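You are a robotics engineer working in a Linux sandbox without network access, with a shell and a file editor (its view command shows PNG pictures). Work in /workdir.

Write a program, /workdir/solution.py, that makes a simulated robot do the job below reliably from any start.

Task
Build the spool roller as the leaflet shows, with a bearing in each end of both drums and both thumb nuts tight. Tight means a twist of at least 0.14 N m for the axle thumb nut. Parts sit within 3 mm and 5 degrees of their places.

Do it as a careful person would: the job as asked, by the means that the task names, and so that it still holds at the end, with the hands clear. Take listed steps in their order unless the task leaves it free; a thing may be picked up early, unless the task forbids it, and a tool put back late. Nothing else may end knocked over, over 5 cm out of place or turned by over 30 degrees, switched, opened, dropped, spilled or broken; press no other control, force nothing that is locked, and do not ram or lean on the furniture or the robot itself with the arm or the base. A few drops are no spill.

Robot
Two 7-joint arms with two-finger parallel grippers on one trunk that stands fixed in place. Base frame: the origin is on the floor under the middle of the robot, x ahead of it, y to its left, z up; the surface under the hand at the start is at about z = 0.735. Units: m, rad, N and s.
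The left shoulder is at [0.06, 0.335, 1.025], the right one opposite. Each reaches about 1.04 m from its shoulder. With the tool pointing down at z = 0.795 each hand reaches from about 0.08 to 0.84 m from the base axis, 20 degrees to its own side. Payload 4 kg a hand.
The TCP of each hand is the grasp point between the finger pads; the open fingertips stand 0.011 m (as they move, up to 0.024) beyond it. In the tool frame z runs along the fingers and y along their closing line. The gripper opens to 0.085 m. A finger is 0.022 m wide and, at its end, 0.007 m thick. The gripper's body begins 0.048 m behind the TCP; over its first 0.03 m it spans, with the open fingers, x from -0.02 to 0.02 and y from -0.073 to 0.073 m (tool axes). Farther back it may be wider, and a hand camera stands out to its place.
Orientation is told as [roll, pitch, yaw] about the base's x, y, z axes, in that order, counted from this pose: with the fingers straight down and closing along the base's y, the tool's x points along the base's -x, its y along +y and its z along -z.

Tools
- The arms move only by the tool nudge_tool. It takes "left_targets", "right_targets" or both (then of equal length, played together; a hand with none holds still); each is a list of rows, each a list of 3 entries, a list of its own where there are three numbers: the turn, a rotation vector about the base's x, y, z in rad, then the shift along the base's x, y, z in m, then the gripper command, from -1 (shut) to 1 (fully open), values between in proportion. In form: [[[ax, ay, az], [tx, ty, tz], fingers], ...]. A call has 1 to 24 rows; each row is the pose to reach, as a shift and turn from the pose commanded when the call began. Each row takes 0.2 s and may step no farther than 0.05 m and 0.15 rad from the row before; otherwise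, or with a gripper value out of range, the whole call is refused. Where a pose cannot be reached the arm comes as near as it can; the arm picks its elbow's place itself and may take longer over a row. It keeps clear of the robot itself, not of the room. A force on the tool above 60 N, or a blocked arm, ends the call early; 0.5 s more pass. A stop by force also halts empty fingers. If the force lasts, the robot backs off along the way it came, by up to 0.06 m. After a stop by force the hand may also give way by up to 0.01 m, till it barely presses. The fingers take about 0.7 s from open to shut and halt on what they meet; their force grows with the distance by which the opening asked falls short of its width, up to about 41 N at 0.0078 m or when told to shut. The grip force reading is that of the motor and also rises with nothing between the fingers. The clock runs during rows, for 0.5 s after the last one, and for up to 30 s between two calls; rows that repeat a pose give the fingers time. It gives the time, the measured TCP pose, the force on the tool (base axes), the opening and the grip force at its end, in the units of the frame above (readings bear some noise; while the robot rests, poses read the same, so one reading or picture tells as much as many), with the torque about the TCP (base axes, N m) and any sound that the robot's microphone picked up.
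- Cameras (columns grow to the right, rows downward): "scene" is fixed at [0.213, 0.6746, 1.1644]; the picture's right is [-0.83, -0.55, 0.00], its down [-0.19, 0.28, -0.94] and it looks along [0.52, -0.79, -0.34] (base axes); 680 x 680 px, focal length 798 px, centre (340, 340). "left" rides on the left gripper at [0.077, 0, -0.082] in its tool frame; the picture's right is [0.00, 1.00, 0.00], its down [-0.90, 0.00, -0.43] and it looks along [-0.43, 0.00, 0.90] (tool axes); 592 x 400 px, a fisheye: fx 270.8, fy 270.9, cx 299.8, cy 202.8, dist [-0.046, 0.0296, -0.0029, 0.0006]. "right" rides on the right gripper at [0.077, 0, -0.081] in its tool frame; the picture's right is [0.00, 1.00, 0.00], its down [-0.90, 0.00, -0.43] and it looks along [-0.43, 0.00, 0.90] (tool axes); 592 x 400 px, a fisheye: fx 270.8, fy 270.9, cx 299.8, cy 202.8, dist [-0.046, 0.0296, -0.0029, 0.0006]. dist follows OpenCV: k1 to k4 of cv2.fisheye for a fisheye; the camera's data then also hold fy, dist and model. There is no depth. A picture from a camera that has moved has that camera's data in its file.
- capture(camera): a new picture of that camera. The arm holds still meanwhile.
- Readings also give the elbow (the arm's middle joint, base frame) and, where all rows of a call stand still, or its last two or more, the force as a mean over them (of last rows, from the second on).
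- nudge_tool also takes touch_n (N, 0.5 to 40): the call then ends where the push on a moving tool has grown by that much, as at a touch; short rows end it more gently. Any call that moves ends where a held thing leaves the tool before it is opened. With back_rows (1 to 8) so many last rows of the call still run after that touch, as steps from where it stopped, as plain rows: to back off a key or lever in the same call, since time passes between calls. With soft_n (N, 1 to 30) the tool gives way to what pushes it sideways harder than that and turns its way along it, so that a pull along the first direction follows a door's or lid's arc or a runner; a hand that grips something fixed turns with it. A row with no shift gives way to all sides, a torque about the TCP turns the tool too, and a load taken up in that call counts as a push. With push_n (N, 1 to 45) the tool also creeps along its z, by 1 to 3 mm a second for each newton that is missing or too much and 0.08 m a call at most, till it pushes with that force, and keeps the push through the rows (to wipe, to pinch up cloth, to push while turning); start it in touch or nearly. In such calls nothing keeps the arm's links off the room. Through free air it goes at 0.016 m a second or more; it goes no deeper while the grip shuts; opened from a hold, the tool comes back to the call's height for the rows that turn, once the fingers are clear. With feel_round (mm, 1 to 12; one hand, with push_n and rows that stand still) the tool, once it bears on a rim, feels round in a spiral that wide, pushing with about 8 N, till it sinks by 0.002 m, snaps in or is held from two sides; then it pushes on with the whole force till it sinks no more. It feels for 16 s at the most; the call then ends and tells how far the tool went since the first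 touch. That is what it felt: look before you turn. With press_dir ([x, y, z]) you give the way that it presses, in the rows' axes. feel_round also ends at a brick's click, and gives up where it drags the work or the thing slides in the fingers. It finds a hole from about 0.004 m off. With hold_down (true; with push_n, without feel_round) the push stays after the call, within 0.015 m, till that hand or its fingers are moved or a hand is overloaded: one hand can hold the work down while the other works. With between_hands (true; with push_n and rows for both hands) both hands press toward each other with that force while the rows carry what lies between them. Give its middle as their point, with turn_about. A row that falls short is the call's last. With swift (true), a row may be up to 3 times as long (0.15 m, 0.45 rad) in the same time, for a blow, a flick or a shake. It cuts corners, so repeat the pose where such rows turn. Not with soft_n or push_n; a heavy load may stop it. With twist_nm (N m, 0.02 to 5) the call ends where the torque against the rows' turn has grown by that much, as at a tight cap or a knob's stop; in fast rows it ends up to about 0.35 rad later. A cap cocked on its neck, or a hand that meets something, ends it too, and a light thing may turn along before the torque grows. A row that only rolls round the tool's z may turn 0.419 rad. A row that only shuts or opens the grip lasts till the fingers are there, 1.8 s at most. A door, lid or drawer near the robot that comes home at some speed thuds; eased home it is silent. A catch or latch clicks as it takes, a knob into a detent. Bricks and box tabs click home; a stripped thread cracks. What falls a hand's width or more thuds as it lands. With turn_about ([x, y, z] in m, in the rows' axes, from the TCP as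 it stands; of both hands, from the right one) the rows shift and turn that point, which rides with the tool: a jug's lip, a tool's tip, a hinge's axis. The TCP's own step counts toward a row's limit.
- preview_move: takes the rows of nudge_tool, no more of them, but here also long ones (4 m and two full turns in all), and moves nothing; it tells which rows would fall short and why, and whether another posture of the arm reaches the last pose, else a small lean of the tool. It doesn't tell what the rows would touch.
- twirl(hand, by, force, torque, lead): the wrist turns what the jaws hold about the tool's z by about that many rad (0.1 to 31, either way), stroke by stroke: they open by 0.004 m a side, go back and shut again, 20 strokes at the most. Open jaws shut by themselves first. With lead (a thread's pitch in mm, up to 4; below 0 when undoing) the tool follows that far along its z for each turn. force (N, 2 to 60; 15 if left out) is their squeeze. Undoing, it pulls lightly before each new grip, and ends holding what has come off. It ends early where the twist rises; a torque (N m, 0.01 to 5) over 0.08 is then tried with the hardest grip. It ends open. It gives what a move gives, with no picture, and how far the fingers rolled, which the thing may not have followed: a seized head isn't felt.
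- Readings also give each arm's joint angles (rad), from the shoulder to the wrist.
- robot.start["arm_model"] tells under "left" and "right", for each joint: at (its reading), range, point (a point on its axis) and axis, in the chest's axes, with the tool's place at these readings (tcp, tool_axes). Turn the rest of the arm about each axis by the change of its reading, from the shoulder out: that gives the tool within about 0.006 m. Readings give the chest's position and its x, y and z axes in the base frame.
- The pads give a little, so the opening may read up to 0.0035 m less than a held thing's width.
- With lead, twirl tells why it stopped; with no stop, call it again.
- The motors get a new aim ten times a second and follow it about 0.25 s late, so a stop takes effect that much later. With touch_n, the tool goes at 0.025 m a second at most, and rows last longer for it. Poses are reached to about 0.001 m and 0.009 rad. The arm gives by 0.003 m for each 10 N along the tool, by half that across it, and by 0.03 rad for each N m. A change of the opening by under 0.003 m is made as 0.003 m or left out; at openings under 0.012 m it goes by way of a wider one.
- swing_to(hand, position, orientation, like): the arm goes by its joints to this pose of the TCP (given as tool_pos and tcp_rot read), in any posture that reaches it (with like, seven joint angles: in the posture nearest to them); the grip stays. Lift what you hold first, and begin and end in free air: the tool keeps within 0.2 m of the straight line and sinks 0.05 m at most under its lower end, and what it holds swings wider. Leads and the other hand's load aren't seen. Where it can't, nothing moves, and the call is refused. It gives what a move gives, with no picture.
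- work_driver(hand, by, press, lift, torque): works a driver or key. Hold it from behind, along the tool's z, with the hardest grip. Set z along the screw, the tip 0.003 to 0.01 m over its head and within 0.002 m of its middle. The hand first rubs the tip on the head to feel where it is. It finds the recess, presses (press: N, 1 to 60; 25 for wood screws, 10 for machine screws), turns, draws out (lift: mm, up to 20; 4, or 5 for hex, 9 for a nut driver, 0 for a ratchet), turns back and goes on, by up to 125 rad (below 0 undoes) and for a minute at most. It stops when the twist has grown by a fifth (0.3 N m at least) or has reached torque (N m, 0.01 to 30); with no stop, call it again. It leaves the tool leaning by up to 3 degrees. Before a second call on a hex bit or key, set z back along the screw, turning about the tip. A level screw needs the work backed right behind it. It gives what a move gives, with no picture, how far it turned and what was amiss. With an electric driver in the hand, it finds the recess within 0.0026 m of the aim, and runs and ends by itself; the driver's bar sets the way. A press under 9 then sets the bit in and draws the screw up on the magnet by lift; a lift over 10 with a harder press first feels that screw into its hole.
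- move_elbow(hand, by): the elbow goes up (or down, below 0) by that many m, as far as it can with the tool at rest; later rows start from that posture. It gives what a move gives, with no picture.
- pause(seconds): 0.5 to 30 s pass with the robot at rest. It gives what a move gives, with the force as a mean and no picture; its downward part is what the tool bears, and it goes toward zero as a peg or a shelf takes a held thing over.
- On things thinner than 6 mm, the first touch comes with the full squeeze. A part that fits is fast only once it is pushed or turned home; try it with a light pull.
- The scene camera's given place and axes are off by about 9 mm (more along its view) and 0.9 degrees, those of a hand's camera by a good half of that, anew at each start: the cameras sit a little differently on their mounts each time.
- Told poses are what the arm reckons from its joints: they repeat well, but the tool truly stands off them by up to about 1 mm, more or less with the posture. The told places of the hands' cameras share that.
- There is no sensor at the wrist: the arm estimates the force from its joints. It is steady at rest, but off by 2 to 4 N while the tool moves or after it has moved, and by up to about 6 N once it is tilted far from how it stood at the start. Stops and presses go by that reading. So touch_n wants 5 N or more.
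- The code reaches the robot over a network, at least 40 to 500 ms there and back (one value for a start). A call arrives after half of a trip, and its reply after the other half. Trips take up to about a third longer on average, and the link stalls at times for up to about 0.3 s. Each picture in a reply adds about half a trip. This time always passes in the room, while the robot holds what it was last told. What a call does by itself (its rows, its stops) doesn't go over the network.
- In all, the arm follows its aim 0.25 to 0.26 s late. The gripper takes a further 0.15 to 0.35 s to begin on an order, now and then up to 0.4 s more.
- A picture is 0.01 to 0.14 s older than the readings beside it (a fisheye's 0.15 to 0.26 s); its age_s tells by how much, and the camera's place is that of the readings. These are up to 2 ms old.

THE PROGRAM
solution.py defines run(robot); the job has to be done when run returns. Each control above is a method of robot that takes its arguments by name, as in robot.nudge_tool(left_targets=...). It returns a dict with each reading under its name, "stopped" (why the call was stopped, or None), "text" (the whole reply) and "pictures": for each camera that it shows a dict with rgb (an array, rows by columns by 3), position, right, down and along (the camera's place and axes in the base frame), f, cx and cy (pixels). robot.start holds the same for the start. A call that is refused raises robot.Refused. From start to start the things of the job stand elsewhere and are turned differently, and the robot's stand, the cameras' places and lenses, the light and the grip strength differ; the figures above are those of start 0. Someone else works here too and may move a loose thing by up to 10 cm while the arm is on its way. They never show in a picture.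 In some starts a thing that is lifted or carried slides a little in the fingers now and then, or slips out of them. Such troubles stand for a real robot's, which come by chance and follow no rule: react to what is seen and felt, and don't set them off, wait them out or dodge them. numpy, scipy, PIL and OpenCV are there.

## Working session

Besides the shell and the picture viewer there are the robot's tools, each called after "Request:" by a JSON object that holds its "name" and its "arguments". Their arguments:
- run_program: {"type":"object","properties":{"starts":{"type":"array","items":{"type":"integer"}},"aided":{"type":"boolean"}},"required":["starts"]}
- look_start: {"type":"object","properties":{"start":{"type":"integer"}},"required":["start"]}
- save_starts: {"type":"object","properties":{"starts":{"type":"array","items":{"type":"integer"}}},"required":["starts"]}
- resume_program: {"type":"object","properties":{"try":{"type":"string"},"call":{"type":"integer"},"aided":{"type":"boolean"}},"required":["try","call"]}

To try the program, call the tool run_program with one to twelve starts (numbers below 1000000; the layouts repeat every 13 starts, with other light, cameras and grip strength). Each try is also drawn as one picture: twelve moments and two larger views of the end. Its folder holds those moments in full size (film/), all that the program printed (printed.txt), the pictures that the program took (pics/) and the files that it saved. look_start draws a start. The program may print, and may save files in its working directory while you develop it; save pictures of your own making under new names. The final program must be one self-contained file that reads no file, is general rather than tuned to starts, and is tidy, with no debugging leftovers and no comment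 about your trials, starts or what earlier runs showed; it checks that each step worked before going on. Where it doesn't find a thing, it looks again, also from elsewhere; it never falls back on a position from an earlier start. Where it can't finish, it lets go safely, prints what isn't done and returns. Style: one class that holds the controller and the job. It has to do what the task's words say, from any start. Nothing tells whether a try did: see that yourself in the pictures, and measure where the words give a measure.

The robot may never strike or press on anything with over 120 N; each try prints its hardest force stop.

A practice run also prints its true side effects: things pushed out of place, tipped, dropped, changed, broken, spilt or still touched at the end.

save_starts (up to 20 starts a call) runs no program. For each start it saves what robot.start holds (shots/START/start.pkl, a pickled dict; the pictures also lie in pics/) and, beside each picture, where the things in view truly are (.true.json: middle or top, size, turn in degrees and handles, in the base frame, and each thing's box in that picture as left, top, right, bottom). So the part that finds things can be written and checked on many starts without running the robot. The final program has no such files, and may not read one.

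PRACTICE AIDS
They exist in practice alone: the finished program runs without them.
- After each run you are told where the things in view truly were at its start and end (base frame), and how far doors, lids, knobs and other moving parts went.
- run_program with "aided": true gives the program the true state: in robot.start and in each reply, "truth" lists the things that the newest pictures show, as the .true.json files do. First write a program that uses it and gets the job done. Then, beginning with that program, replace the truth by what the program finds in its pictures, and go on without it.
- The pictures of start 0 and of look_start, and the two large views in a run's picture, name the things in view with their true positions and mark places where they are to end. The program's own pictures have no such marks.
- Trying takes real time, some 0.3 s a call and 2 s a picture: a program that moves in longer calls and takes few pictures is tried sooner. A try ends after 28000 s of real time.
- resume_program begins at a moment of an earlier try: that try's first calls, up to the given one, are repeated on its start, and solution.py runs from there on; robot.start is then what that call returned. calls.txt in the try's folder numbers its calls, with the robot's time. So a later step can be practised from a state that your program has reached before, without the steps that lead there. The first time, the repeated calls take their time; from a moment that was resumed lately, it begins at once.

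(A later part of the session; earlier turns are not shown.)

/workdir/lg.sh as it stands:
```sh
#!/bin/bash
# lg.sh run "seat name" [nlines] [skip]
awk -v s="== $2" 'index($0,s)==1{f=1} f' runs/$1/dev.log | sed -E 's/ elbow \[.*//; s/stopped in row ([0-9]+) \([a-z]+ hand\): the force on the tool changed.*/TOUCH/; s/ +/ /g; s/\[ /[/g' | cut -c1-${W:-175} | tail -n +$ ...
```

```bash
cd /workdir && W=200 ./lg.sh 021_start47 "thumb nut 2" 175 | grep -v "look #" | cut -c1-170
```

```text
== thumb nut 2
STATE thumb nut 2 695.5
 stroke right 0 177 -123
 699.4 go r [0.5995 -0.4091 0.8905] az 10 tilt 15 err [-0.5 0.9 0.5] 0.008 w 56.3 f 0 F [0.8, -0.3, -1.6] Tz 0.02 
 702.3 go l [0.5017 0.0403 0.8962] az -75 tilt 37 err [-0.1 -0.8 -0.4] 0.008 w 40.3 f 0 F [1.1, 1.3, -2.5] Tz -0.07 
 706.8 go l [0.5997 0.4107 0.8897] az -10 tilt 15 err [-0.3 0.7 -0.3] 0.004 w 40.3 f 0 F [0.3, -1.0, -1.9] Tz 0.12 
 709.6 go r [0.5012 -0.3053 0.8955] az 75 tilt 37 err [-0.6 1.3 1.1] 0.005 w 56.3 f 0 F [-0.4, 1.0, -1.4] Tz 0.08 
 adopt nut match 0.79 at [0.5485 -0.1324 0.7461] lean 52.9 yaw -173.6 TRUE err [2.5 -0.4 0.1] tilt 52 yaw -46.0
 plan 0.0s to lean 0 None
 plan 0.8s to lean 0 nut right cost 2.28 [0.5372 -0.1315 0.7638] az 4 tilt 30 point [-0. 0. 19.]
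 717.0 go r [0.5368 -0.1328 0.8864] az 4 tilt 30 err [-0.4 -1.3 -1.1] 0.006 w 40.3 f 0 F [0.2, -0.6, -1.4] Tz -0.01 
 measure nut match 0.78 at [0.5468 -0.1336 0.7461] lean 52.8 yaw -168.8 moved [-1.7 -1.2 0. ] [-0. 0.1 -0.3] TRUE err [0.8 -1.6 0.1] tilt 52 yaw -46.0
 719.4 pick r [0.5352 -0.133 0.8865] az 4 tilt 30 err [-0.3 -0.3 0. ] 0.005 w 40.3 f 0 F [0.1, -0.5, -1.2] Tz -0.09 
 724.3 approach r [0.5362 -0.1326 0.8001] az 4 tilt 30 err [0.7 0.1 1.2] 0.007 w 40.3 f 0 F [0.1, -0.5, -1.7] Tz 0.11 
 measure nut match 0.68 at [0.5466 -0.1339 0.7461] lean 52.1 yaw -169.0 moved [-0.2 -0.3 0. ] [-0. 0.7 -0.1] TRUE err [0.6 -1.9 0.1] tilt 52 yaw -46.0
 726.8 pick r [0.536 -0.133 0.7998] az 4 tilt 29 err [0.5 -0.1 0.1] 0.008 w 40.3 f 0 F [0.3, -0.5, -2.4] Tz -0.05 
 728.9 approach r [0.5358 -0.1331 0.7641] az 4 tilt 29 err [0.3 -0.2 0. ] 0.007 w 40.3 f 0 F [0.6, 0.3, -0.7] Tz -0.06 
 730.1 set_finge r [0.5359 -0.1325 0.7641] az 4 tilt 29 err [0.4 0.4 0. ] 0.008 w 24.5 f 28 F [0.3, 0.0, -1.6] Tz -0.09 
 735.9 rise r [0.5356 -0.1329 0.8884] az 4 tilt 29 err [0.1 0. 0.3] 0.010 w 24.5 f 27 F [0.5, -0.8, -2.2] Tz -0.16 
 738.2 go r [0.4882 -0.0576 0.8874] az 15 tilt -23 err [0.9 0. 0.9] 0.004 w 24.5 f 28 F [1.0, -0.8, 0.8] Tz 0.06 
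 743.9 set_down r [0.4878 -0.0582 0.7619] az 15 tilt -23 err [0.5 -0.6 -0.1] 0.004 w 24.5 f 28 F [1.0, -0.6, 1.6] Tz 0.13 
 745.2 set_finge r [0.4877 -0.0581 0.762 ] az 15 tilt -23 err [0.4 -0.5 0. ] 0.004 w 36.4 f 0 F [0.8, -0.5, 1.9] Tz 0.13 
 750.9 rise r [0.4874 -0.0578 0.8858] az 15 tilt -23 err [0.1 -0.2 0.4] 0.004 w 36.4 f 0 F [1.8, 0.3, 0.0] Tz 0.21 
 753.9 go r [0.6007 -0.411 0.8899] az 10 tilt 15 err [0.7 -1. -0.1] 0.010 w 40.3 f 0 F [1.0, -0.5, -1.9] Tz 0.04 
 756.9 go l [0.48 0.1199 0.8968] az -90 tilt 37 err [-0.4 0.5 0.2] 0.006 w 40.3 f 0 F [1.3, 1.0, -1.1] Tz 0.03 
 761.5 go l [0.5998 0.4097 0.8895] az -10 tilt 15 err [-0.2 -0.3 -0.5] 0.009 w 40.3 f 0 F [3.3, -0.6, -0.9] Tz 0.03 
 764.5 go r [0.4806 -0.241 0.8967] az 89 tilt 37 err [0.2 -0.4 0.1] 0.012 w 40.3 f 0 F [0.0, 0.3, -0.7] Tz -0.09 
 adopt nut match 0.88 at [0.4821 -0.0601 0.742 ] lean 0.0 yaw -0.4 TRUE err [1.1 -0.1 0. ] tilt 0 yaw -25.0
 plan 0.0s to lean 0 nut right cost 2.96 [0.4821 -0.0601 0.7632] az 30 tilt 0 point [0. 0. 19.]
 769.4 go r [0.4817 -0.0597 0.8824] az 30 tilt 0 err [-0.4 0.4 -0.1] 0.005 w 40.3 f 0 F [0.3, -0.2, -0.7] Tz 0.08 
 measure nut match 0.85 at [0.4816 -0.0605 0.742 ] lean 0.0 yaw 30.0 moved [-0.4 -0.4 0. ] [-0. -0. -0.] TRUE err [0.6 -0.5 0. ] tilt 0 yaw -25.0
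 771.8 pick r [0.4821 -0.0602 0.8825] az 30 tilt -0 err [0.5 0.3 -0.1] 0.007 w 40.3 f 0 F [0.7, -0.3, -0.4] Tz -0.09 
 775.8 approach r [0.4816 -0.061 0.7983] az 30 tilt -0 err [-0. -0.5 0. ] 0.006 w 40.3 f 0 F [0.8, 0.1, -0.4] Tz 0.12 
 measure nut match 0.78 at [0.4812 -0.061 0.742 ] lean 0.0 yaw 30.0 moved [-0.4 -0.5 0. ] [-0. -0. -0.] TRUE err [0.2 -1. 0. ] tilt 0 yaw -25.0
 778.1 pick r [0.4809 -0.0607 0.7981] az 30 tilt 0 err [-0.3 0.3 -0.2] 0.004 w 40.3 f 0 F [1.9, -0.4, -0.5] Tz 0.01 
 780.2 approach r [0.4817 -0.0609 0.7631] az 30 tilt 0 err [0.5 0.1 -0.2] 0.003 w 40.3 f 0 F [-0.1, -0.8, 0.3] Tz 0.31 
 781.8 set_finge r [0.4816 -0.0609 0.7632] az 30 tilt 0 err [0.4 0.1 -0.1] 0.003 w 24.8 f 28 F [0.0, -0.7, 0.4] Tz 0.33 
 787.4 rise r [0.4815 -0.0604 0.8884] az 30 tilt 0 err [0.3 0.6 0.2] 0.003 w 24.8 f 27 F [0.7, 0.1, -0.5] Tz 0.00 
 791.4 go r [0.5998 -0.4095 0.8898] az 10 tilt 15 err [-0.2 0.5 -0.2] 0.003 w 24.8 f 28 F [0.4, 0.3, -1.9] Tz 0.06 
 793.9 go l [0.5929 0.1522 0.8827] az -45 tilt 50 err [0.1 -0.8 -0.3] 0.007 w 56.3 f 0 F [1.4, 1.8, -3.5] Tz 0.00 
 measure axle cheek match 0.83 at [0.6741 0.0223 0.7495] lean 0.0 yaw -92.7 moved [0.9 2.2 -0. ] [0. -0. 0.3] TRUE err [1.1 0.5 0. ] tilt 0 yaw -93.0
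 801.1 steady l [0.5931 0.155 0.8834] az -45 tilt 50 err [0. 0.2 0.4] 0.006 w 56.3 f 0 F [1.7, 0.9, -1.3] Tz 0.00 
 808.2 approach l [0.6704 0.0803 0.7937] az -45 tilt 50 err [0.5 1.6 1.4] 0.005 w 56.3 f 0 F [1.3, 1.6, -3.3] Tz -0.12 
 811.0 set_finge l [0.6701 0.0794 0.7933] az -45 tilt 50 err [0.2 0.7 1. ] 0.006 w 29.5 f 28 F [1.0, 0.9, -1.3] Tz 0.05 
 811.9 steady l [0.6669 0.0786 0.7934] az -44 tilt 50 err [2.3 1.8 1.2] 0.010 w 29.5 f 27 F [3.7, 3.5, 0.2] Tz -0.07 
 817.5 go r [0.649 -0.0713 0.8888] az 156 tilt -0 err [0.2 -0.4 0.6] 0.005 w 24.8 f 28 F [0.7, -0.3, -0.9] Tz 0.27 
 measure axle cheek match 0.80 at [0.6716 0.0206 0.7495] lean 0.0 yaw -91.6 moved [2.9 0.3 0. ] [0. -0. 1.1] TRUE err [0.6 -0.3 0. ] tilt 0 yaw -92.0
 held nut match 0.81 at [0.6496 -0.0712 0.8674] lean 0.4 yaw 156.4 moved [0.3 0.1 0. ] [-0.1 -0.2 -0. ] TRUE err [0.6 -1.2 -0.6] tilt 2 yaw 102.0
 (no) nut match 0.82 at [0.6494 -0.0711 0.8677] lean 0.4 yaw 156.4 moved [0.1 0.2 0.3] [-0.1 -0.2 -0. ] TRUE err [0.4 -1.1 -0.3] tilt 2 yaw 102.0
 820.2 go r [0.6693 -0.0286 0.8865] az 156 tilt 0 err [-0.4 0.7 -1.7] 0.004 w 24.8 f 27 F [1.4, 0.6, -0.9] Tz 0.03 
 821.4 lower_ont r [0.6694 -0.0286 0.8732] az 156 tilt 0 err [-0.3 0.7 -1. ] 0.005 w 24.8 f 27 F [-0.2, -0.1, -0.2] Tz 0.08 
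 822.6 lower_ont r [0.6705 -0.0296 0.8689] az 157 tilt 0 err [0.5 0.4 1.7] 0.002 w 24.5 f 28 F [0.9, -0.4, 3.7] Tz -0.15 
 825.3 turn_nut r [0.6704 -0.0294 0.8692] az 117 tilt 0 err [0.5 -0.4 -0.9] 0.008 w 24.5 f 28 F [0.6, -3.1, -1.0] Tz 0.11 
 twists 0.26 0.12
 827.6 turn_nut r [0.6705 -0.0294 0.8692] az 76 tilt 0 err [0.3 -0.6 -0.7] 0.003 w 24.5 f 28 F [0.6, -3.3, -0.7] Tz 0.01 
 twists 0.16 0.02
 829.9 turn_nut r [0.6706 -0.0294 0.8692] az 36 tilt 0 err [0. -0.5 -0.6] 0.004 w 24.5 f 27 F [-0.1, -3.0, -1.1] Tz -0.02 
 twists 0.13 0.00
 832.2 turn_nut r [0.6706 -0.0297 0.8689] az -4 tilt 0 err [-0.1 -0.4 -0.7] 0.006 w 24.5 f 28 F [0.3, -2.0, -2.0] Tz 0.04 
 twists 0.19 -0.07
 834.5 turn_nut r [0.6705 -0.03 0.8687] az -44 tilt 1 err [-0.2 -0.4 -0.8] 0.006 w 24.5 f 28 F [1.4, -2.4, -1.0] Tz -0.04 
 twists 0.11 -0.10
 836.8 turn_nut r [0.6704 -0.0304 0.8684] az -84 tilt 1 err [-0. -0.5 -1. ] 0.006 w 24.5 f 27 F [0.8, -1.6, -1.7] Tz 0.06 
 twists 0.21 -0.07
 839.1 turn_nut r [0.67 -0.0303 0.8684] az -124 tilt 0 err [-0. -0.4 -0.8] 0.006 w 24.5 f 28 F [-0.8, -2.2, -1.4] Tz 0.09 
 twists 0.24 -0.12
 840.4 set_finge r [0.6702 -0.0294 0.8694] az -124 tilt 0 err [0.2 0.5 0.2] 0.006 w 36.4 f 0 F [1.8, 0.6, -1.3] Tz 0.11 
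 measure axle cheek match 0.69 at [0.671 0.0194 0.7495] lean 0.0 yaw -91.1 moved [-0.7 -1.2 0. ] [0. 0. 0.5] TRUE err [1. -1.5 0. ] tilt 0 yaw -91.0
 842.9 regrip_nu r [0.6693 -0.0304 0.8695] az -124 tilt -0 err [-0.7 0.2 0.2] 0.005 w 36.4 f 0 F [0.2, -0.4, -1.0] Tz 0.13 
 848.5 regrip_nu r [0.67 -0.0305 0.8687] az 177 tilt -0 err [-0. 0.1 -0.6] 0.010 w 36.4 f 0 F [1.7, -0.4, -1.3] Tz 0.10 
 850.1 set_finge r [0.6699 -0.0303 0.8688] az 177 tilt -0 err [-0.1 0.3 -0.5] 0.008 w 24.5 f 28 F [2.1, 0.8, -1.4] Tz 0.11 
 852.4 turn_nut r [0.6709 -0.0304 0.8688] az 136 tilt -0 err [-0.1 -0.7 -0.3] 0.006 w 24.5 f 27 F [0.7, -1.6, -0.1] Tz 0.06 
 twists -0.05 0.01
 854.6 turn_nut r [0.6705 -0.0304 0.8687] az 97 tilt -0 err [-0.5 -0.7 -0.3] 0.010 w 24.5 f 28 F [1.3, -1.5, -0.1] Tz 0.09 
 twists -0.02 -0.05
 857.0 turn_nut r [0.6704 -0.0304 0.8685] az 57 tilt 0 err [-0.6 -0.7 -0.4] 0.007 w 24.5 f 28 F [0.3, -1.7, -0.5] Tz -0.20 
 twists -0.31 0.00
 859.6 turn_nut r [0.6712 -0.0302 0.8685] az 16 tilt -0 err [0.2 -0.5 -0.2] 0.010 w 24.5 f 28 F [-1.4, -2.5, -0.6] Tz 0.14 
 twists 0.03 0.05
 862.0 turn_nut r [0.6709 -0.0304 0.8683] az -23 tilt 0 err [-0.1 -0.7 -0.3] 0.007 w 24.5 f 28 F [1.4, -1.6, -0.8] Tz -0.09 
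 twists -0.20 -0.02
 864.2 turn_nut r [0.6709 -0.0305 0.8682] az -63 tilt 0 err [-0.1 -0.8 -0.2] 0.006 w 24.5 f 27 F [-0.2, -2.9, 0.8] Tz 0.07 
 twists -0.04 0.02
 866.5 turn_nut r [0.6702 -0.0306 0.868 ] az -104 tilt -0 err [-0.8 -0.9 -0.3] 0.003 w 24.5 f 28 F [0.4, -3.1, 0.0] Tz -0.06 
 twists -0.17 0.02
 868.0 turn_nut r [0.6713 -0.0302 0.8682] az -123 tilt 0 err [0.3 -0.5 -0. ] 0.004 w 24.5 f 28 F [-0.1, -3.3, -0.6] Tz 0.14 
 twists 0.03 0.00
 869.3 set_finge r [0.6702 -0.0298 0.8684] az -123 tilt -0 err [-0.8 -0.1 0.2] 0.007 w 36.4 f 0 F [0.8, -0.3, 0.7] Tz 0.03 
 measure axle cheek match 0.76 at [0.6707 0.0191 0.7495] lean 0.0 yaw -90.3 moved [-0.2 -0.3 0. ] [0. 0. 0.8] TRUE err [0.7 -0.8 0. ] tilt 0 yaw -90.0
 871.7 regrip_nu r [0.671 -0.0303 0.8687] az -123 tilt 0 err [0.5 0.6 0.5] 0.003 w 36.4 f 0 F [0.6, -0.1, -0.8] Tz 0.02 
 877.5 regrip_nu r [0.6714 -0.0314 0.8682] az 177 tilt 0 err [0.9 -0.5 -0. ] 0.010 w 36.4 f 0 F [0.0, -0.4, -1.1] Tz 0.04 
 878.8 set_finge r [0.6713 -0.0308 0.8682] az 177 tilt 0 err [0.8 0.1 -0. ] 0.009 w 24.5 f 28 F [0.0, 0.3, 0.0] Tz 0.06 
 881.1 turn_nut r [0.6718 -0.0306 0.8686] az 136 tilt -0 err [0.8 -0.9 0.5] 0.007 w 24.5 f 28 F [0.1, -3.1, -0.2] Tz 0.04 
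 twists -0.02 -0.03
 883.4 turn_nut r [0.6719 -0.0309 0.868 ] az 96 tilt 0 err [0.9 -1.2 0. ] 0.006 w 24.5 f 27 F [-0.1, -3.5, -0.5] Tz 0.02 
 twists -0.04 -0.04
 885.7 turn_nut r [0.6713 -0.0304 0.8682] az 56 tilt -0 err [0.3 -0.7 0.4] 0.008 w 24.5 f 28 F [0.7, -3.4, -1.3] Tz 0.16 
 twists 0.10 0.00
 888.1 turn_nut r [0.6714 -0.0303 0.8678] az 16 tilt 0 err [0.4 -0.6 0.1] 0.007 w 24.5 f 28 F [0.1, -2.5, -0.1] Tz 0.02 
 twists -0.04 0.02
 890.3 turn_nut r [0.6715 -0.03 0.8676] az -23 tilt 0 err [0.5 -0.3 0.1] 0.006 w 24.5 f 28 F [1.1, -0.7, -0.6] Tz -0.04 
 twists -0.10 -0.04
 892.6 turn_nut r [0.6718 -0.0298 0.8675] az -64 tilt 0 err [0.8 -0.1 0.1] 0.004 w 24.5 f 28 F [0.6, -2.1, -0.9] Tz -0.09 
 twists -0.15 -0.04
 894.9 turn_nut r [0.6717 -0.0299 0.8673] az -103 tilt 0 err [0.7 -0.2 0. ] 0.004 w 24.5 f 28 F [1.9, -0.7, -0.9] Tz 0.04 
 twists -0.02 -0.06
 896.4 turn_nut r [0.6719 -0.03 0.8673] az -124 tilt 0 err [0.9 -0.3 0.1] 0.005 w 24.5 f 28 F [0.2, 0.6, -1.1] Tz 0.00 
 twists -0.06 -0.06
 897.7 set_finge r [0.6716 -0.0298 0.8674] az -124 tilt 0 err [0.6 -0.1 0.2] 0.005 w 36.4 f 0 F [-0.3, 0.6, -1.1] Tz 0.02 
 measure axle cheek match 0.79 at [0.6714 0.0194 0.7495] lean 0.0 yaw -89.8 moved [0.7 0.3 -0. ] [-0. 0. 0.5] TRUE err [0.4 -0.6 0. ] tilt 0 yaw -90.0
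 900.1 regrip_nu r [0.6717 -0.0299 0.8674] az -124 tilt 0 err [0.1 0.7 0.2] 0.003 w 36.4 f 0 F [-0.2, 0.3, -1.2] Tz 0.02 
 906.0 regrip_nu r [0.6715 -0.0304 0.8673] az 177 tilt -0 err [-0.1 0.2 0.1] 0.007 w 36.4 f 0 F [1.1, 0.1, -0.5] Tz -0.11 
 907.3 set_finge r [0.6714 -0.0305 0.8673] az 177 tilt -0 err [-0.2 0.1 0.1] 0.005 w 24.5 f 28 F [0.6, -1.3, -0.5] Tz 0.04 
 909.6 turn_nut r [0.6704 -0.03 0.8673] az 137 tilt -0 err [-0.6 -0.3 0.2] 0.006 w 24.5 f 27 F [0.7, -2.8, -0.6] Tz 0.07 
 twists 0.03 -0.02
 911.9 turn_nut r [0.6714 -0.0301 0.8672] az 97 tilt -0 err [0.4 -0.4 0.3] 0.002 w 24.5 f 28 F [0.5, -2.9, 0.1] Tz 0.24 
 twists 0.20 0.05
 914.2 turn_nut r [0.6712 -0.0297 0.8672] az 57 tilt -0 err [0.2 -0. 0.4] 0.010 w 24.5 f 28 F [0.4, -3.2, -0.7] Tz 0.07 
 twists 0.03 0.08
 916.5 turn_nut r [0.6711 -0.0301 0.8668] az 17 tilt -0 err [0.1 -0.4 0.2] 0.006 w 24.5 f 28 F [1.6, -2.2, -1.5] Tz 0.10 
 twists 0.06 0.11
 918.8 turn_nut r [0.6707 -0.0301 0.8668] az -23 tilt 0 err [-0.3 -0.4 0.3] 0.010 w 24.5 f 28 F [-0.2, -2.2, -0.1] Tz 0.01 
 twists -0.03 0.09
 921.2 turn_nut r [0.6708 -0.03 0.8669] az -64 tilt 0 err [-0.2 -0.3 0.5] 0.009 w 24.5 f 28 F [0.2, -2.9, -1.2] Tz -0.03 
 twists -0.07 0.05
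 923.5 turn_nut r [0.6711 -0.0302 0.8666] az -103 tilt 0 err [0.1 -0.5 0.4] 0.007 w 24.5 f 27 F [0.6, -3.5, -0.6] Tz 0.05 
 twists 0.01 0.14
 924.8 set_finge r [0.6708 -0.0296 0.8666] az -103 tilt 0 err [-0.2 0.1 0.4] 0.007 w 36.4 f 0 F [1.2, 0.0, -0.8] Tz 0.13 
 measure axle cheek match 0.69 at [0.6708 0.0196 0.7495] lean 0.0 yaw -90.1 moved [-0.6 0.2 0. ] [0. -0. -0.3] TRUE err [0.8 -0.4 0. ] tilt 0 yaw -90.0
 927.2 regrip_nu r [0.6709 -0.0302 0.8651] az -103 tilt -0 err [0.2 0.2 -1.1] 0.005 w 36.4 f 0 F [0.2, -0.5, -1.1] Tz 0.17 
 931.6 regrip_nu r [0.6705 -0.0306 0.866 ] az 107 tilt -0 err [-0.2 -0.2 -0.2] 0.004 w 36.4 f 0 F [-0.2, -0.7, -0.4] Tz -0.11 
 932.9 set_finge r [0.6704 -0.0304 0.8661] az 107 tilt -0 err [-0.3 0. -0.1] 0.003 w 24.5 f 28 F [1.3, -0.2, -0.9] Tz -0.13 
 933.8 tighten r [0.6704 -0.0304 0.8661] az 104 tilt -0 err [-0.3 0. -0.1] 0.003 w 24.5 f 28 F [1.0, 0.7, -0.7] Tz 0.01 
 twists 0.14 0.01
 934.7 tighten r [0.6704 -0.0304 0.866 ] az 100 tilt -0 err [-0.3 0. -0.2] 0.004 w 24.5 f 28 F [1.4, -0.4, -1.0] Tz -0.07 
 twists 0.06 0.01
 935.6 tighten r [0.6704 -0.0304 0.866 ] az 98 tilt -0 err [-0.3 0. -0.2] 0.004 w 24.5 f 28 F [0.8, 1.2, -0.2] Tz 0.04 
 twists 0.17 0.01
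 936.5 tighten r [0.6704 -0.0304 0.866 ] az 95 tilt -0 err [-0.3 0. -0.2] 0.002 w 24.5 f 28 F [1.7, -1.3, -0.8] Tz 0.07 
 twists 0.20 -0.00
 937.4 tighten r [0.6702 -0.0304 0.866 ] az 91 tilt -0 err [-0.5 0. -0.2] 0.002 w 24.5 f 28 F [-0.3, 0.3, -1.2] Tz 0.02 
 twists 0.15 0.00
 938.3 tighten r [0.6702 -0.0304 0.866 ] az 88 tilt -0 err [-0.5 0. -0.2] 0.004 w 24.5 f 28 F [1.4, -0.5, -0.8] Tz -0.13 
 twists 0.00 0.01
 939.2 tighten r [0.6702 -0.0304 0.866 ] az 86 tilt 0 err [-0.5 0. -0.2] 0.002 w 24.5 f 27 F [1.1, -0.3, 1.0] Tz 0.03 
 twists 0.16 0.01
 940.1 tighten r [0.6702 -0.0305 0.866 ] az 82 tilt 0 err [-0.5 -0.1 -0.2] 0.001 w 24.5 f 27 F [1.1, 1.1, -1.1] Tz -0.11 
 twists 0.02 0.00
 941.0 tighten r [0.6702 -0.0305 0.866 ] az 79 tilt 0 err [-0.5 -0.1 -0.2] 0.003 w 24.5 f 28 F [1.9, -1.6, -1.4] Tz -0.04 
 twists 0.09 0.01
 941.9 tighten r [0.6702 -0.0305 0.866 ] az 76 tilt 0 err [-0.5 -0.1 -0.2] 0.005 w 24.5 f 28 F [0.9, -0.1, -0.7] Tz -0.02 
 twists 0.11 0.01
 942.8 tighten r [0.6702 -0.0305 0.866 ] az 74 tilt 0 err [-0.5 -0.1 -0.2] 0.001 w 24.5 f 28 F [1.0, 0.1, -1.2] Tz 0.02 
 twists 0.15 0.02
 943.6 tighten r [0.6701 -0.0305 0.8659] az 71 tilt 0 err [-0.6 -0.1 -0.3] 0.001 w 24.5 f 28 F [1.7, -0.6, -1.7] Tz 0.06 
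 twists 0.19 -0.00
 944.9 set_finge r [0.6705 -0.0304 0.8661] az 71 tilt 0 err [-0.2 0. -0.1] 0.001 w 36.4 f 0 F [0.7, -0.9, -1.6] Tz 0.04 
 measure axle cheek match 0.75 at [0.6713 0.02 0.7495] lean 0.0 yaw -90.4 moved [0.4 0.4 0. ] [-0. 0. -0.3] TRUE err [1.3 0. 0. ] tilt 0 yaw -90.0
 947.3 regrip_nu r [0.6708 -0.0293 0.8663] az 71 tilt 0 err [-0.1 0.7 0.1] 0.000 w 36.4 f 0 F [1.4, -0.2, -0.9] Tz 0.02 
 949.9 regrip_nu r [0.671 -0.0302 0.8658] az 177 tilt -0 err [0.1 -0.2 -0.4] 0.004 w 36.4 f 0 F [2.1, 0.1, -0.8] Tz 0.12 
```

```bash
cd /workdir && W=220 ./lg.sh 021_start47 "thumb nut 2" 1000 | tail -n +176 | grep -v -E "twists|turn_nut|tighten" | awk '/MISSED/{f=1} {a[NR]=$0} f&&!s{s=NR} END{for(i=s-12;i<=s+75&&i<=NR;i++)print a[i]}' | cut -c1-200
```

```text
 1031.8 set_finge r [0.6643 -0.0245 0.8657] az 69 tilt 0 err [1.2 3.7 0.4] 0.023 w 35.6 f 0 F [0.9, 0.8, -1.0] Tz 0.07 
 1032.7 regrip_nu r [0.6642 -0.0244 0.8658] az 69 tilt 0 err [1.1 3.8 0.5] 0.023 w 35.6 f 0 F [0.9, 0.7, -0.7] Tz 0.07 
 1034.0 regrip_nu r [0.6642 -0.0239 0.8649] az 106 tilt 0 err [1.1 4.3 -0.4] 0.017 w 35.6 f 0 F [0.0, -0.5, 0.1] Tz -0.19 
 1035.3 set_finge r [0.664 -0.0252 0.8662] az 106 tilt 0 err [0.9 3. 0.9] 0.016 w 24.5 f 27 F [-0.8, -1.8, 0.8] Tz 0.22 
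 1047.9 set_finge r [0.6649 -0.024 0.8656] az 70 tilt 0 err [1.8 4.2 0.3] 0.019 w 35.6 f 0 F [0.1, -1.4, -1.9] Tz 0.09 
 look #75 right (fit_nut)
 measure axle cheek match 0.73 at [0.6678 0.0207 0.7495] lean 0.0 yaw -96.0 moved [-0. -0.9 0. ] [0. 0. -0.6] TRUE err [0.9 0.2 0. ] tilt 0 yaw -96.0
 1050.4 regrip_nu r [0.6625 -0.0291 0.8653] az 70 tilt 0 err [-0.1 -0.1 0. ] 0.005 w 35.6 f 0 F [1.8, -1.0, -0.7] Tz 0.18 
 1053.0 regrip_nu r [0.6627 -0.0295 0.8655] az 176 tilt 0 err [0.1 -0.5 0.2] 0.006 w 35.6 f 0 F [1.2, 0.4, 0.5] Tz 0.03 
 1054.5 set_finge r [0.6626 -0.0295 0.8654] az 176 tilt 0 err [0. -0.5 0.1] 0.007 w 24.5 f 28 F [0.6, 0.1, 0.2] Tz 0.23 
 1063.5 set_finge r [0.6758 -0.0431 0.8659] az 56 tilt -1 err [0.8 -2.2 0.5] 0.005 w 36.4 f 0 F [1.3, -5.5, -1.0] Tz 0.09 
 look #76 right (fit_nut)
 MISSED axle cheek match 0.09 at [0.6698 0.019 0.7495] lean 0.0 yaw -93.8 moved [1.9 -1.7 -0. ] [-0. -0. 2.2] TRUE err [-5.2 -13.7 -2. ] tilt 1 yaw -88.0
PRINT thumb nut 2: the axle cheek is no longer where it was
 1066.5 rise r [0.6743 -0.0397 0.8837] az 56 tilt -1 err [-1.4 3.1 0.2] 0.006 w 36.0 f 0 F [0.8, 0.0, -1.0] Tz -0.10 
 1067.8 set_finge l [0.6684 0.0864 0.7932] az -44 tilt 50 err [3.8 9.6 1. ] 0.018 w 56.3 f 0 F [2.6, 0.6, -2.9] Tz -0.01 
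 1074.1 rise l [0.5922 0.1613 0.8824] az -44 tilt 50 err [2.9 9.9 1.2] 0.020 w 56.3 f 0 F [2.5, 0.8, -2.9] Tz -0.17 
 1076.9 go r [0.5985 -0.4071 0.8898] az 10 tilt 15 err [-1.5 2.9 -0.2] 0.008 w 40.0 f 0 F [0.3, 0.4, -0.8] Tz -0.02 
 1079.2 go l [0.5811 0.1868 0.8952] az -59 tilt 37 err [3.3 10.2 0.8] 0.018 w 56.3 f 0 F [3.1, 1.1, -1.6] Tz -0.09 
 look #77 left (watch)
 1083.0 go l [0.5994 0.4103 0.8906] az -10 tilt 15 err [-0.6 0.3 0.6] 0.006 w 56.3 f 0 F [0.9, 1.9, -1.7] Tz 0.03 
 UNWIND left [0.147, 0.593, 0.536, 1.682, 2.552, -0.778, -2.295]
 1085.3 unwind l [0.5487 0.2856 1.1605] az -10 tilt 15 err [-0.2 -0.5 -0. ] 0.007 w 56.3 f 0 F [3.3, -0.3, -2.5] Tz 0.16 
 UNWOUND [0.4705 0.3001 1.1496] az -0 tilt 0 [0.068, 0.236, -0.003, 1.255, 0.002, 1.653, -0.065] None
 1107.6 go l [0.5995 0.41 0.89 ] az -10 tilt 15 err [-0.5 0. 0. ] 0.008 w 56.3 f 0 F [2.0, -0.9, -3.6] Tz 0.16 
 1109.9 go r [0.5768 -0.1322 0.897 ] az 60 tilt 37 err [-1. 2.9 0.4] 0.009 w 40.0 f 0 F [0.6, 0.1, -0.8] Tz -0.01 
 look #78 right (watch)
 1119.8 go r [0.6001 -0.4085 0.8899] az 10 tilt 15 err [0.1 1.5 -0.1] 0.004 w 40.0 f 0 F [1.0, -0.1, -0.5] Tz 0.04 
 1123.0 go l [0.4869 0.02 0.895 ] az 0 tilt 37 err [-0.9 -0.7 0.6] 0.010 w 56.3 f 0 F [1.9, 0.3, -2.8] Tz 0.21 
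 look #79 left (watch)
 1129.5 go l [0.587 0.1861 0.8936] az -60 tilt 37 err [-0.2 -0.3 -0.8] 0.005 w 56.3 f 0 F [2.2, 1.1, -1.7] Tz 0.07 
 look #80 left (watch)
 adopt axle cheek match 0.89 at [0.6772 0.0308 0.7495] lean 0.0 yaw -87.6 TRUE err [1.2 0.6 -0. ] tilt 0 yaw -88.0
 stroke right 0 177 -123
 1137.9 go l [0.5894 0.1368 0.8948] az -60 tilt 37 err [0.2 0.1 0.4] 0.007 w 56.3 f 0 F [1.8, 1.2, -2.0] Tz -0.03 
 look #81 left (watch)
 measure axle cheek match 0.84 at [0.6768 0.0309 0.7495] lean 0.0 yaw -87.6 moved [-0.3 0.2 0. ] [-0. -0. 0.1] TRUE err [0.8 0.8 -0. ] tilt 0 yaw -88.0
 seat True nut match 0.79 at [0.679 -0.019 0.8434] lean 0.0 yaw -87.6 moved [0. 0. -0.1] [0. 0. -0.] TRUE err [1. 1. -0.6] tilt 0 yaw 106.0
 1141.8 go l [0.5925 0.165 0.8833] az -45 tilt 50 err [0.8 1.1 0.3] 0.010 w 56.3 f 0 F [1.5, 0.9, -1.3] Tz -0.02 
 look #82 left (steady)
 measure axle cheek match 0.86 at [0.6772 0.031 0.7495] lean 0.0 yaw -87.5 moved [0.4 0. -0. ] [-0. -0. 0.] TRUE err [1.2 0.8 -0. ] tilt 0 yaw -88.0
 1150.4 steady l [0.5923 0.1645 0.8838] az -45 tilt 50 err [0.3 0.6 0.8] 0.005 w 56.3 f 0 F [1.8, 1.1, -1.5] Tz -0.06 
 1156.9 approach l [0.6685 0.0887 0.7929] az -45 tilt 50 err [-0.1 1.3 0.7] 0.003 w 56.3 f 0 F [1.2, 1.3, -0.8] Tz -0.01 
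 1158.9 set_finge l [0.6685 0.0883 0.7926] az -45 tilt 50 err [-0.1 0.9 0.4] 0.007 w 29.2 f 28 F [1.7, 2.1, -2.0] Tz -0.24 
 1160.5 steady l [0.6646 0.0761 0.7931] az -45 tilt 50 err [0. -0.7 0.9] 0.007 w 29.2 f 27 F [1.8, 1.8, -2.2] Tz 0.07 
 1166.9 go r [0.6789 -0.0189 0.8827] az 177 tilt 0 err [-0.1 0.1 -0.2] 0.006 w 36.0 f 0 F [1.3, 0.7, -0.9] Tz 0.04 
 1168.5 approach r [0.6795 -0.0187 0.8732] az 177 tilt -0 err [0.5 0.3 8.5] 0.003 w 36.0 f 1 F [0.7, -0.8, 0.4] Tz 0.01 TOUCH
 1169.9 approach r [0.6791 -0.0187 0.8733] az 177 tilt -0 err [0.1 0.3 8.6] 0.008 w 36.0 f 0 F [-0.1, 0.1, -0.2] Tz 0.11 TOUCH
PRINT thumb nut 2: the right hand met something on its way to the nut
 1171.0 rise r [0.6785 -0.0184 0.8828] az 177 tilt 0 err [-0.6 0.3 -0.2] 0.009 w 36.0 f 0 F [1.4, 0.1, -0.4] Tz 0.17 
 1173.0 set_finge l [0.6654 0.0774 0.7932] az -45 tilt 50 err [0.8 0.6 1. ] 0.006 w 56.3 f 0 F [1.3, 0.8, -3.0] Tz 0.08 
 1179.2 rise l [0.5891 0.1522 0.8816] az -45 tilt 50 err [-0.5 0.5 0.4] 0.006 w 56.3 f 0 F [2.2, 0.0, -2.7] Tz -0.04 
 1184.8 go r [0.5994 -0.4102 0.8894] az 10 tilt 16 err [-0.6 -0.2 -0.6] 0.010 w 40.0 f 0 F [0.4, 0.9, -1.1] Tz -0.07 
 1187.5 go l [0.4936 0.0217 0.8951] az -0 tilt 37 err [0.4 1.3 0.7] 0.008 w 56.3 f 0 F [1.6, 1.2, -2.6] Tz -0.18 
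 look #83 left (watch)
 1191.9 go l [0.6004 0.4097 0.89 ] az -10 tilt 15 err [0.4 -0.3 0. ] 0.004 w 56.3 f 0 F [0.7, -0.5, -3.1] Tz 0.19 
 1194.4 go r [0.5834 -0.1349 0.897 ] az 60 tilt 37 err [0.2 0.6 0.4] 0.010 w 40.0 f 0 F [0.1, 1.6, -1.2] Tz -0.04 
 look #84 right (watch)
 adopt axle cheek match 0.84 at [0.6761 0.019 0.7495] lean 0.0 yaw -85.8 TRUE err [2.1 -0.3 -0. ] tilt 0 yaw -86.0
 stroke right 0 176 -124
 1198.1 go r [0.5892 -0.1872 0.8955] az 60 tilt 37 err [-0.5 -0.5 -1.1] 0.007 w 40.0 f 0 F [1.1, 0.9, -2.0] Tz 0.04 
 look #85 right (watch)
 measure axle cheek match 0.86 at [0.6744 0.0181 0.7495] lean 0.0 yaw -85.9 moved [-1.7 -0.9 -0. ] [0. -0. -0.1] TRUE err [0.4 -1.2 -0. ] tilt 0 yaw -86.0
 seat True nut match 0.82 at [0.6782 -0.0319 0.8434] lean 0.0 yaw -85.9 moved [0.2 -0.2 -0.1] [0. 0. 0.] TRUE err [0.2 -1.9 -0.6] tilt 0 yaw 108.0
 1202.4 go r [0.6005 -0.4091 0.8906] az 10 tilt 15 err [0.5 0.9 0.6] 0.004 w 40.0 f 0 F [1.3, 0.9, -2.2] Tz -0.02 
 1204.9 go l [0.589 0.1512 0.8842] az -45 tilt 50 err [1.2 0.2 1.2] 0.004 w 56.3 f 0 F [0.7, 2.2, -2.4] Tz -0.10 
 look #86 left (steady)
 measure axle cheek match 0.85 at [0.6759 0.0199 0.7495] lean 0.0 yaw -85.6 moved [1.5 1.8 -0. ] [0. -0. 0.3] TRUE err [1.9 0.6 -0. ] tilt 0 yaw -86.0
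 1212.4 steady l [0.5895 0.1524 0.8829] az -45 tilt 50 err [0.9 0. -0.1] 0.004 w 56.3 f 0 F [2.4, 0.4, -2.8] Tz -0.10 
 1218.8 approach l [0.6658 0.0761 0.7926] az -45 tilt 50 err [0.3 -0.2 0.4] 0.006 w 56.3 f 0 F [1.4, -0.2, -3.3] Tz 0.05 
 1220.8 set_finge l [0.6659 0.0762 0.7928] az -45 tilt 50 err [0.4 -0.1 0.6] 0.004 w 29.2 f 28 F [1.4, -0.2, -3.2] Tz 0.05 
 1221.6 steady l [0.665 0.0768 0.7927] az -45 tilt 50 err [0.5 0. 0.5] 0.003 w 29.2 f 28 F [2.5, 0.2, -3.1] Tz -0.04 
 1227.2 go r [0.6787 -0.0312 0.8836] az 176 tilt 0 err [0.5 0.7 0.7] 0.004 w 36.0 f 0 F [1.9, -0.1, -0.4] Tz -0.04 
 1228.7 approach r [0.6782 -0.0314 0.8651] az 176 tilt 0 err [0. 0.5 0.4] 0.004 w 36.0 f 0 F [1.1, 0.0, 1.0] Tz 0.12 
 1229.6 set_finge r [0.6783 -0.0314 0.8653] az 176 tilt 0 err [0.1 0.5 0.6] 0.003 w 36.0 f 0 F [0.6, 0.3, 0.4] Tz 0.15 
 look #87 right (fit_nut)
 measure axle cheek match 0.77 at [0.6744 0.0192 0.7495] lean 0.0 yaw -85.8 moved [-0.5 -1.3 0. ] [0. -0. -0.2] TRUE err [0.4 -0.1 0. ] tilt 0 yaw -85.0
 1232.0 regrip_nu r [0.6783 -0.0313 0.8643] az 176 tilt 0 err [0.3 -0.6 -0.4] 0.003 w 36.0 f 0 F [1.6, 0.5, 0.0] Tz 0.03 
 1232.9 regrip_nu r [0.6782 -0.0313 0.8641] az 176 tilt 0 err [0.2 -0.6 -0.6] 0.003 w 36.0 f 0 F [1.3, 0.7, 0.1] Tz 0.02 
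 1234.3 set_finge r [0.6785 -0.0311 0.8648] az 176 tilt -0 err [0.5 -0.4 0.1] 0.004 w 24.5 f 28 F [2.4, -0.3, -0.2] Tz 0.11 
 1239.3 set_finge r [0.6699 -0.0319 0.8651] az 137 tilt -0 err [-1.1 -2.2 0.3] 0.016 w 36.4 f 0 F [1.2, -0.4, 0.0] Tz 0.00 
 look #88 right (fit_nut)
 measure axle cheek match 0.79 at [0.6682 0.0221 0.7495] lean 0.0 yaw -94.5 moved [-6.1 2.9 0. ] [-0. -0. -8.7] TRUE err [0.2 -0.6 0. ] tilt 0 yaw -94.0
 1241.9 regrip_nu r [0.6661 -0.0253 0.8643] az 136 tilt 0 err [1.8 2.5 -0.5] 0.017 w 36.4 f 0 F [1.0, 0.3, -0.4] Tz -0.16 
 1243.2 regrip_nu r [0.6659 -0.025 0.8643] az 105 tilt 0 err [1.6 2.8 -0.5] 0.015 w 36.4 f 0 F [1.6, 0.5, -0.2] Tz 0.08 
 1244.5 set_finge r [0.6654 -0.0253 0.8641] az 106 tilt 0 err [1.1 2.5 -0.7] 0.011 w 24.8 f 28 F [0.5, -0.3, 0.2] Tz 0.16 
 1256.5 set_finge r [0.6656 -0.0255 0.8641] az 69 tilt -0 err [1.3 2.3 -0.7] 0.015 w 35.6 f 0 F [1.7, 0.9, -0.2] Tz -0.10 
 look #89 right (fit_nut)
```

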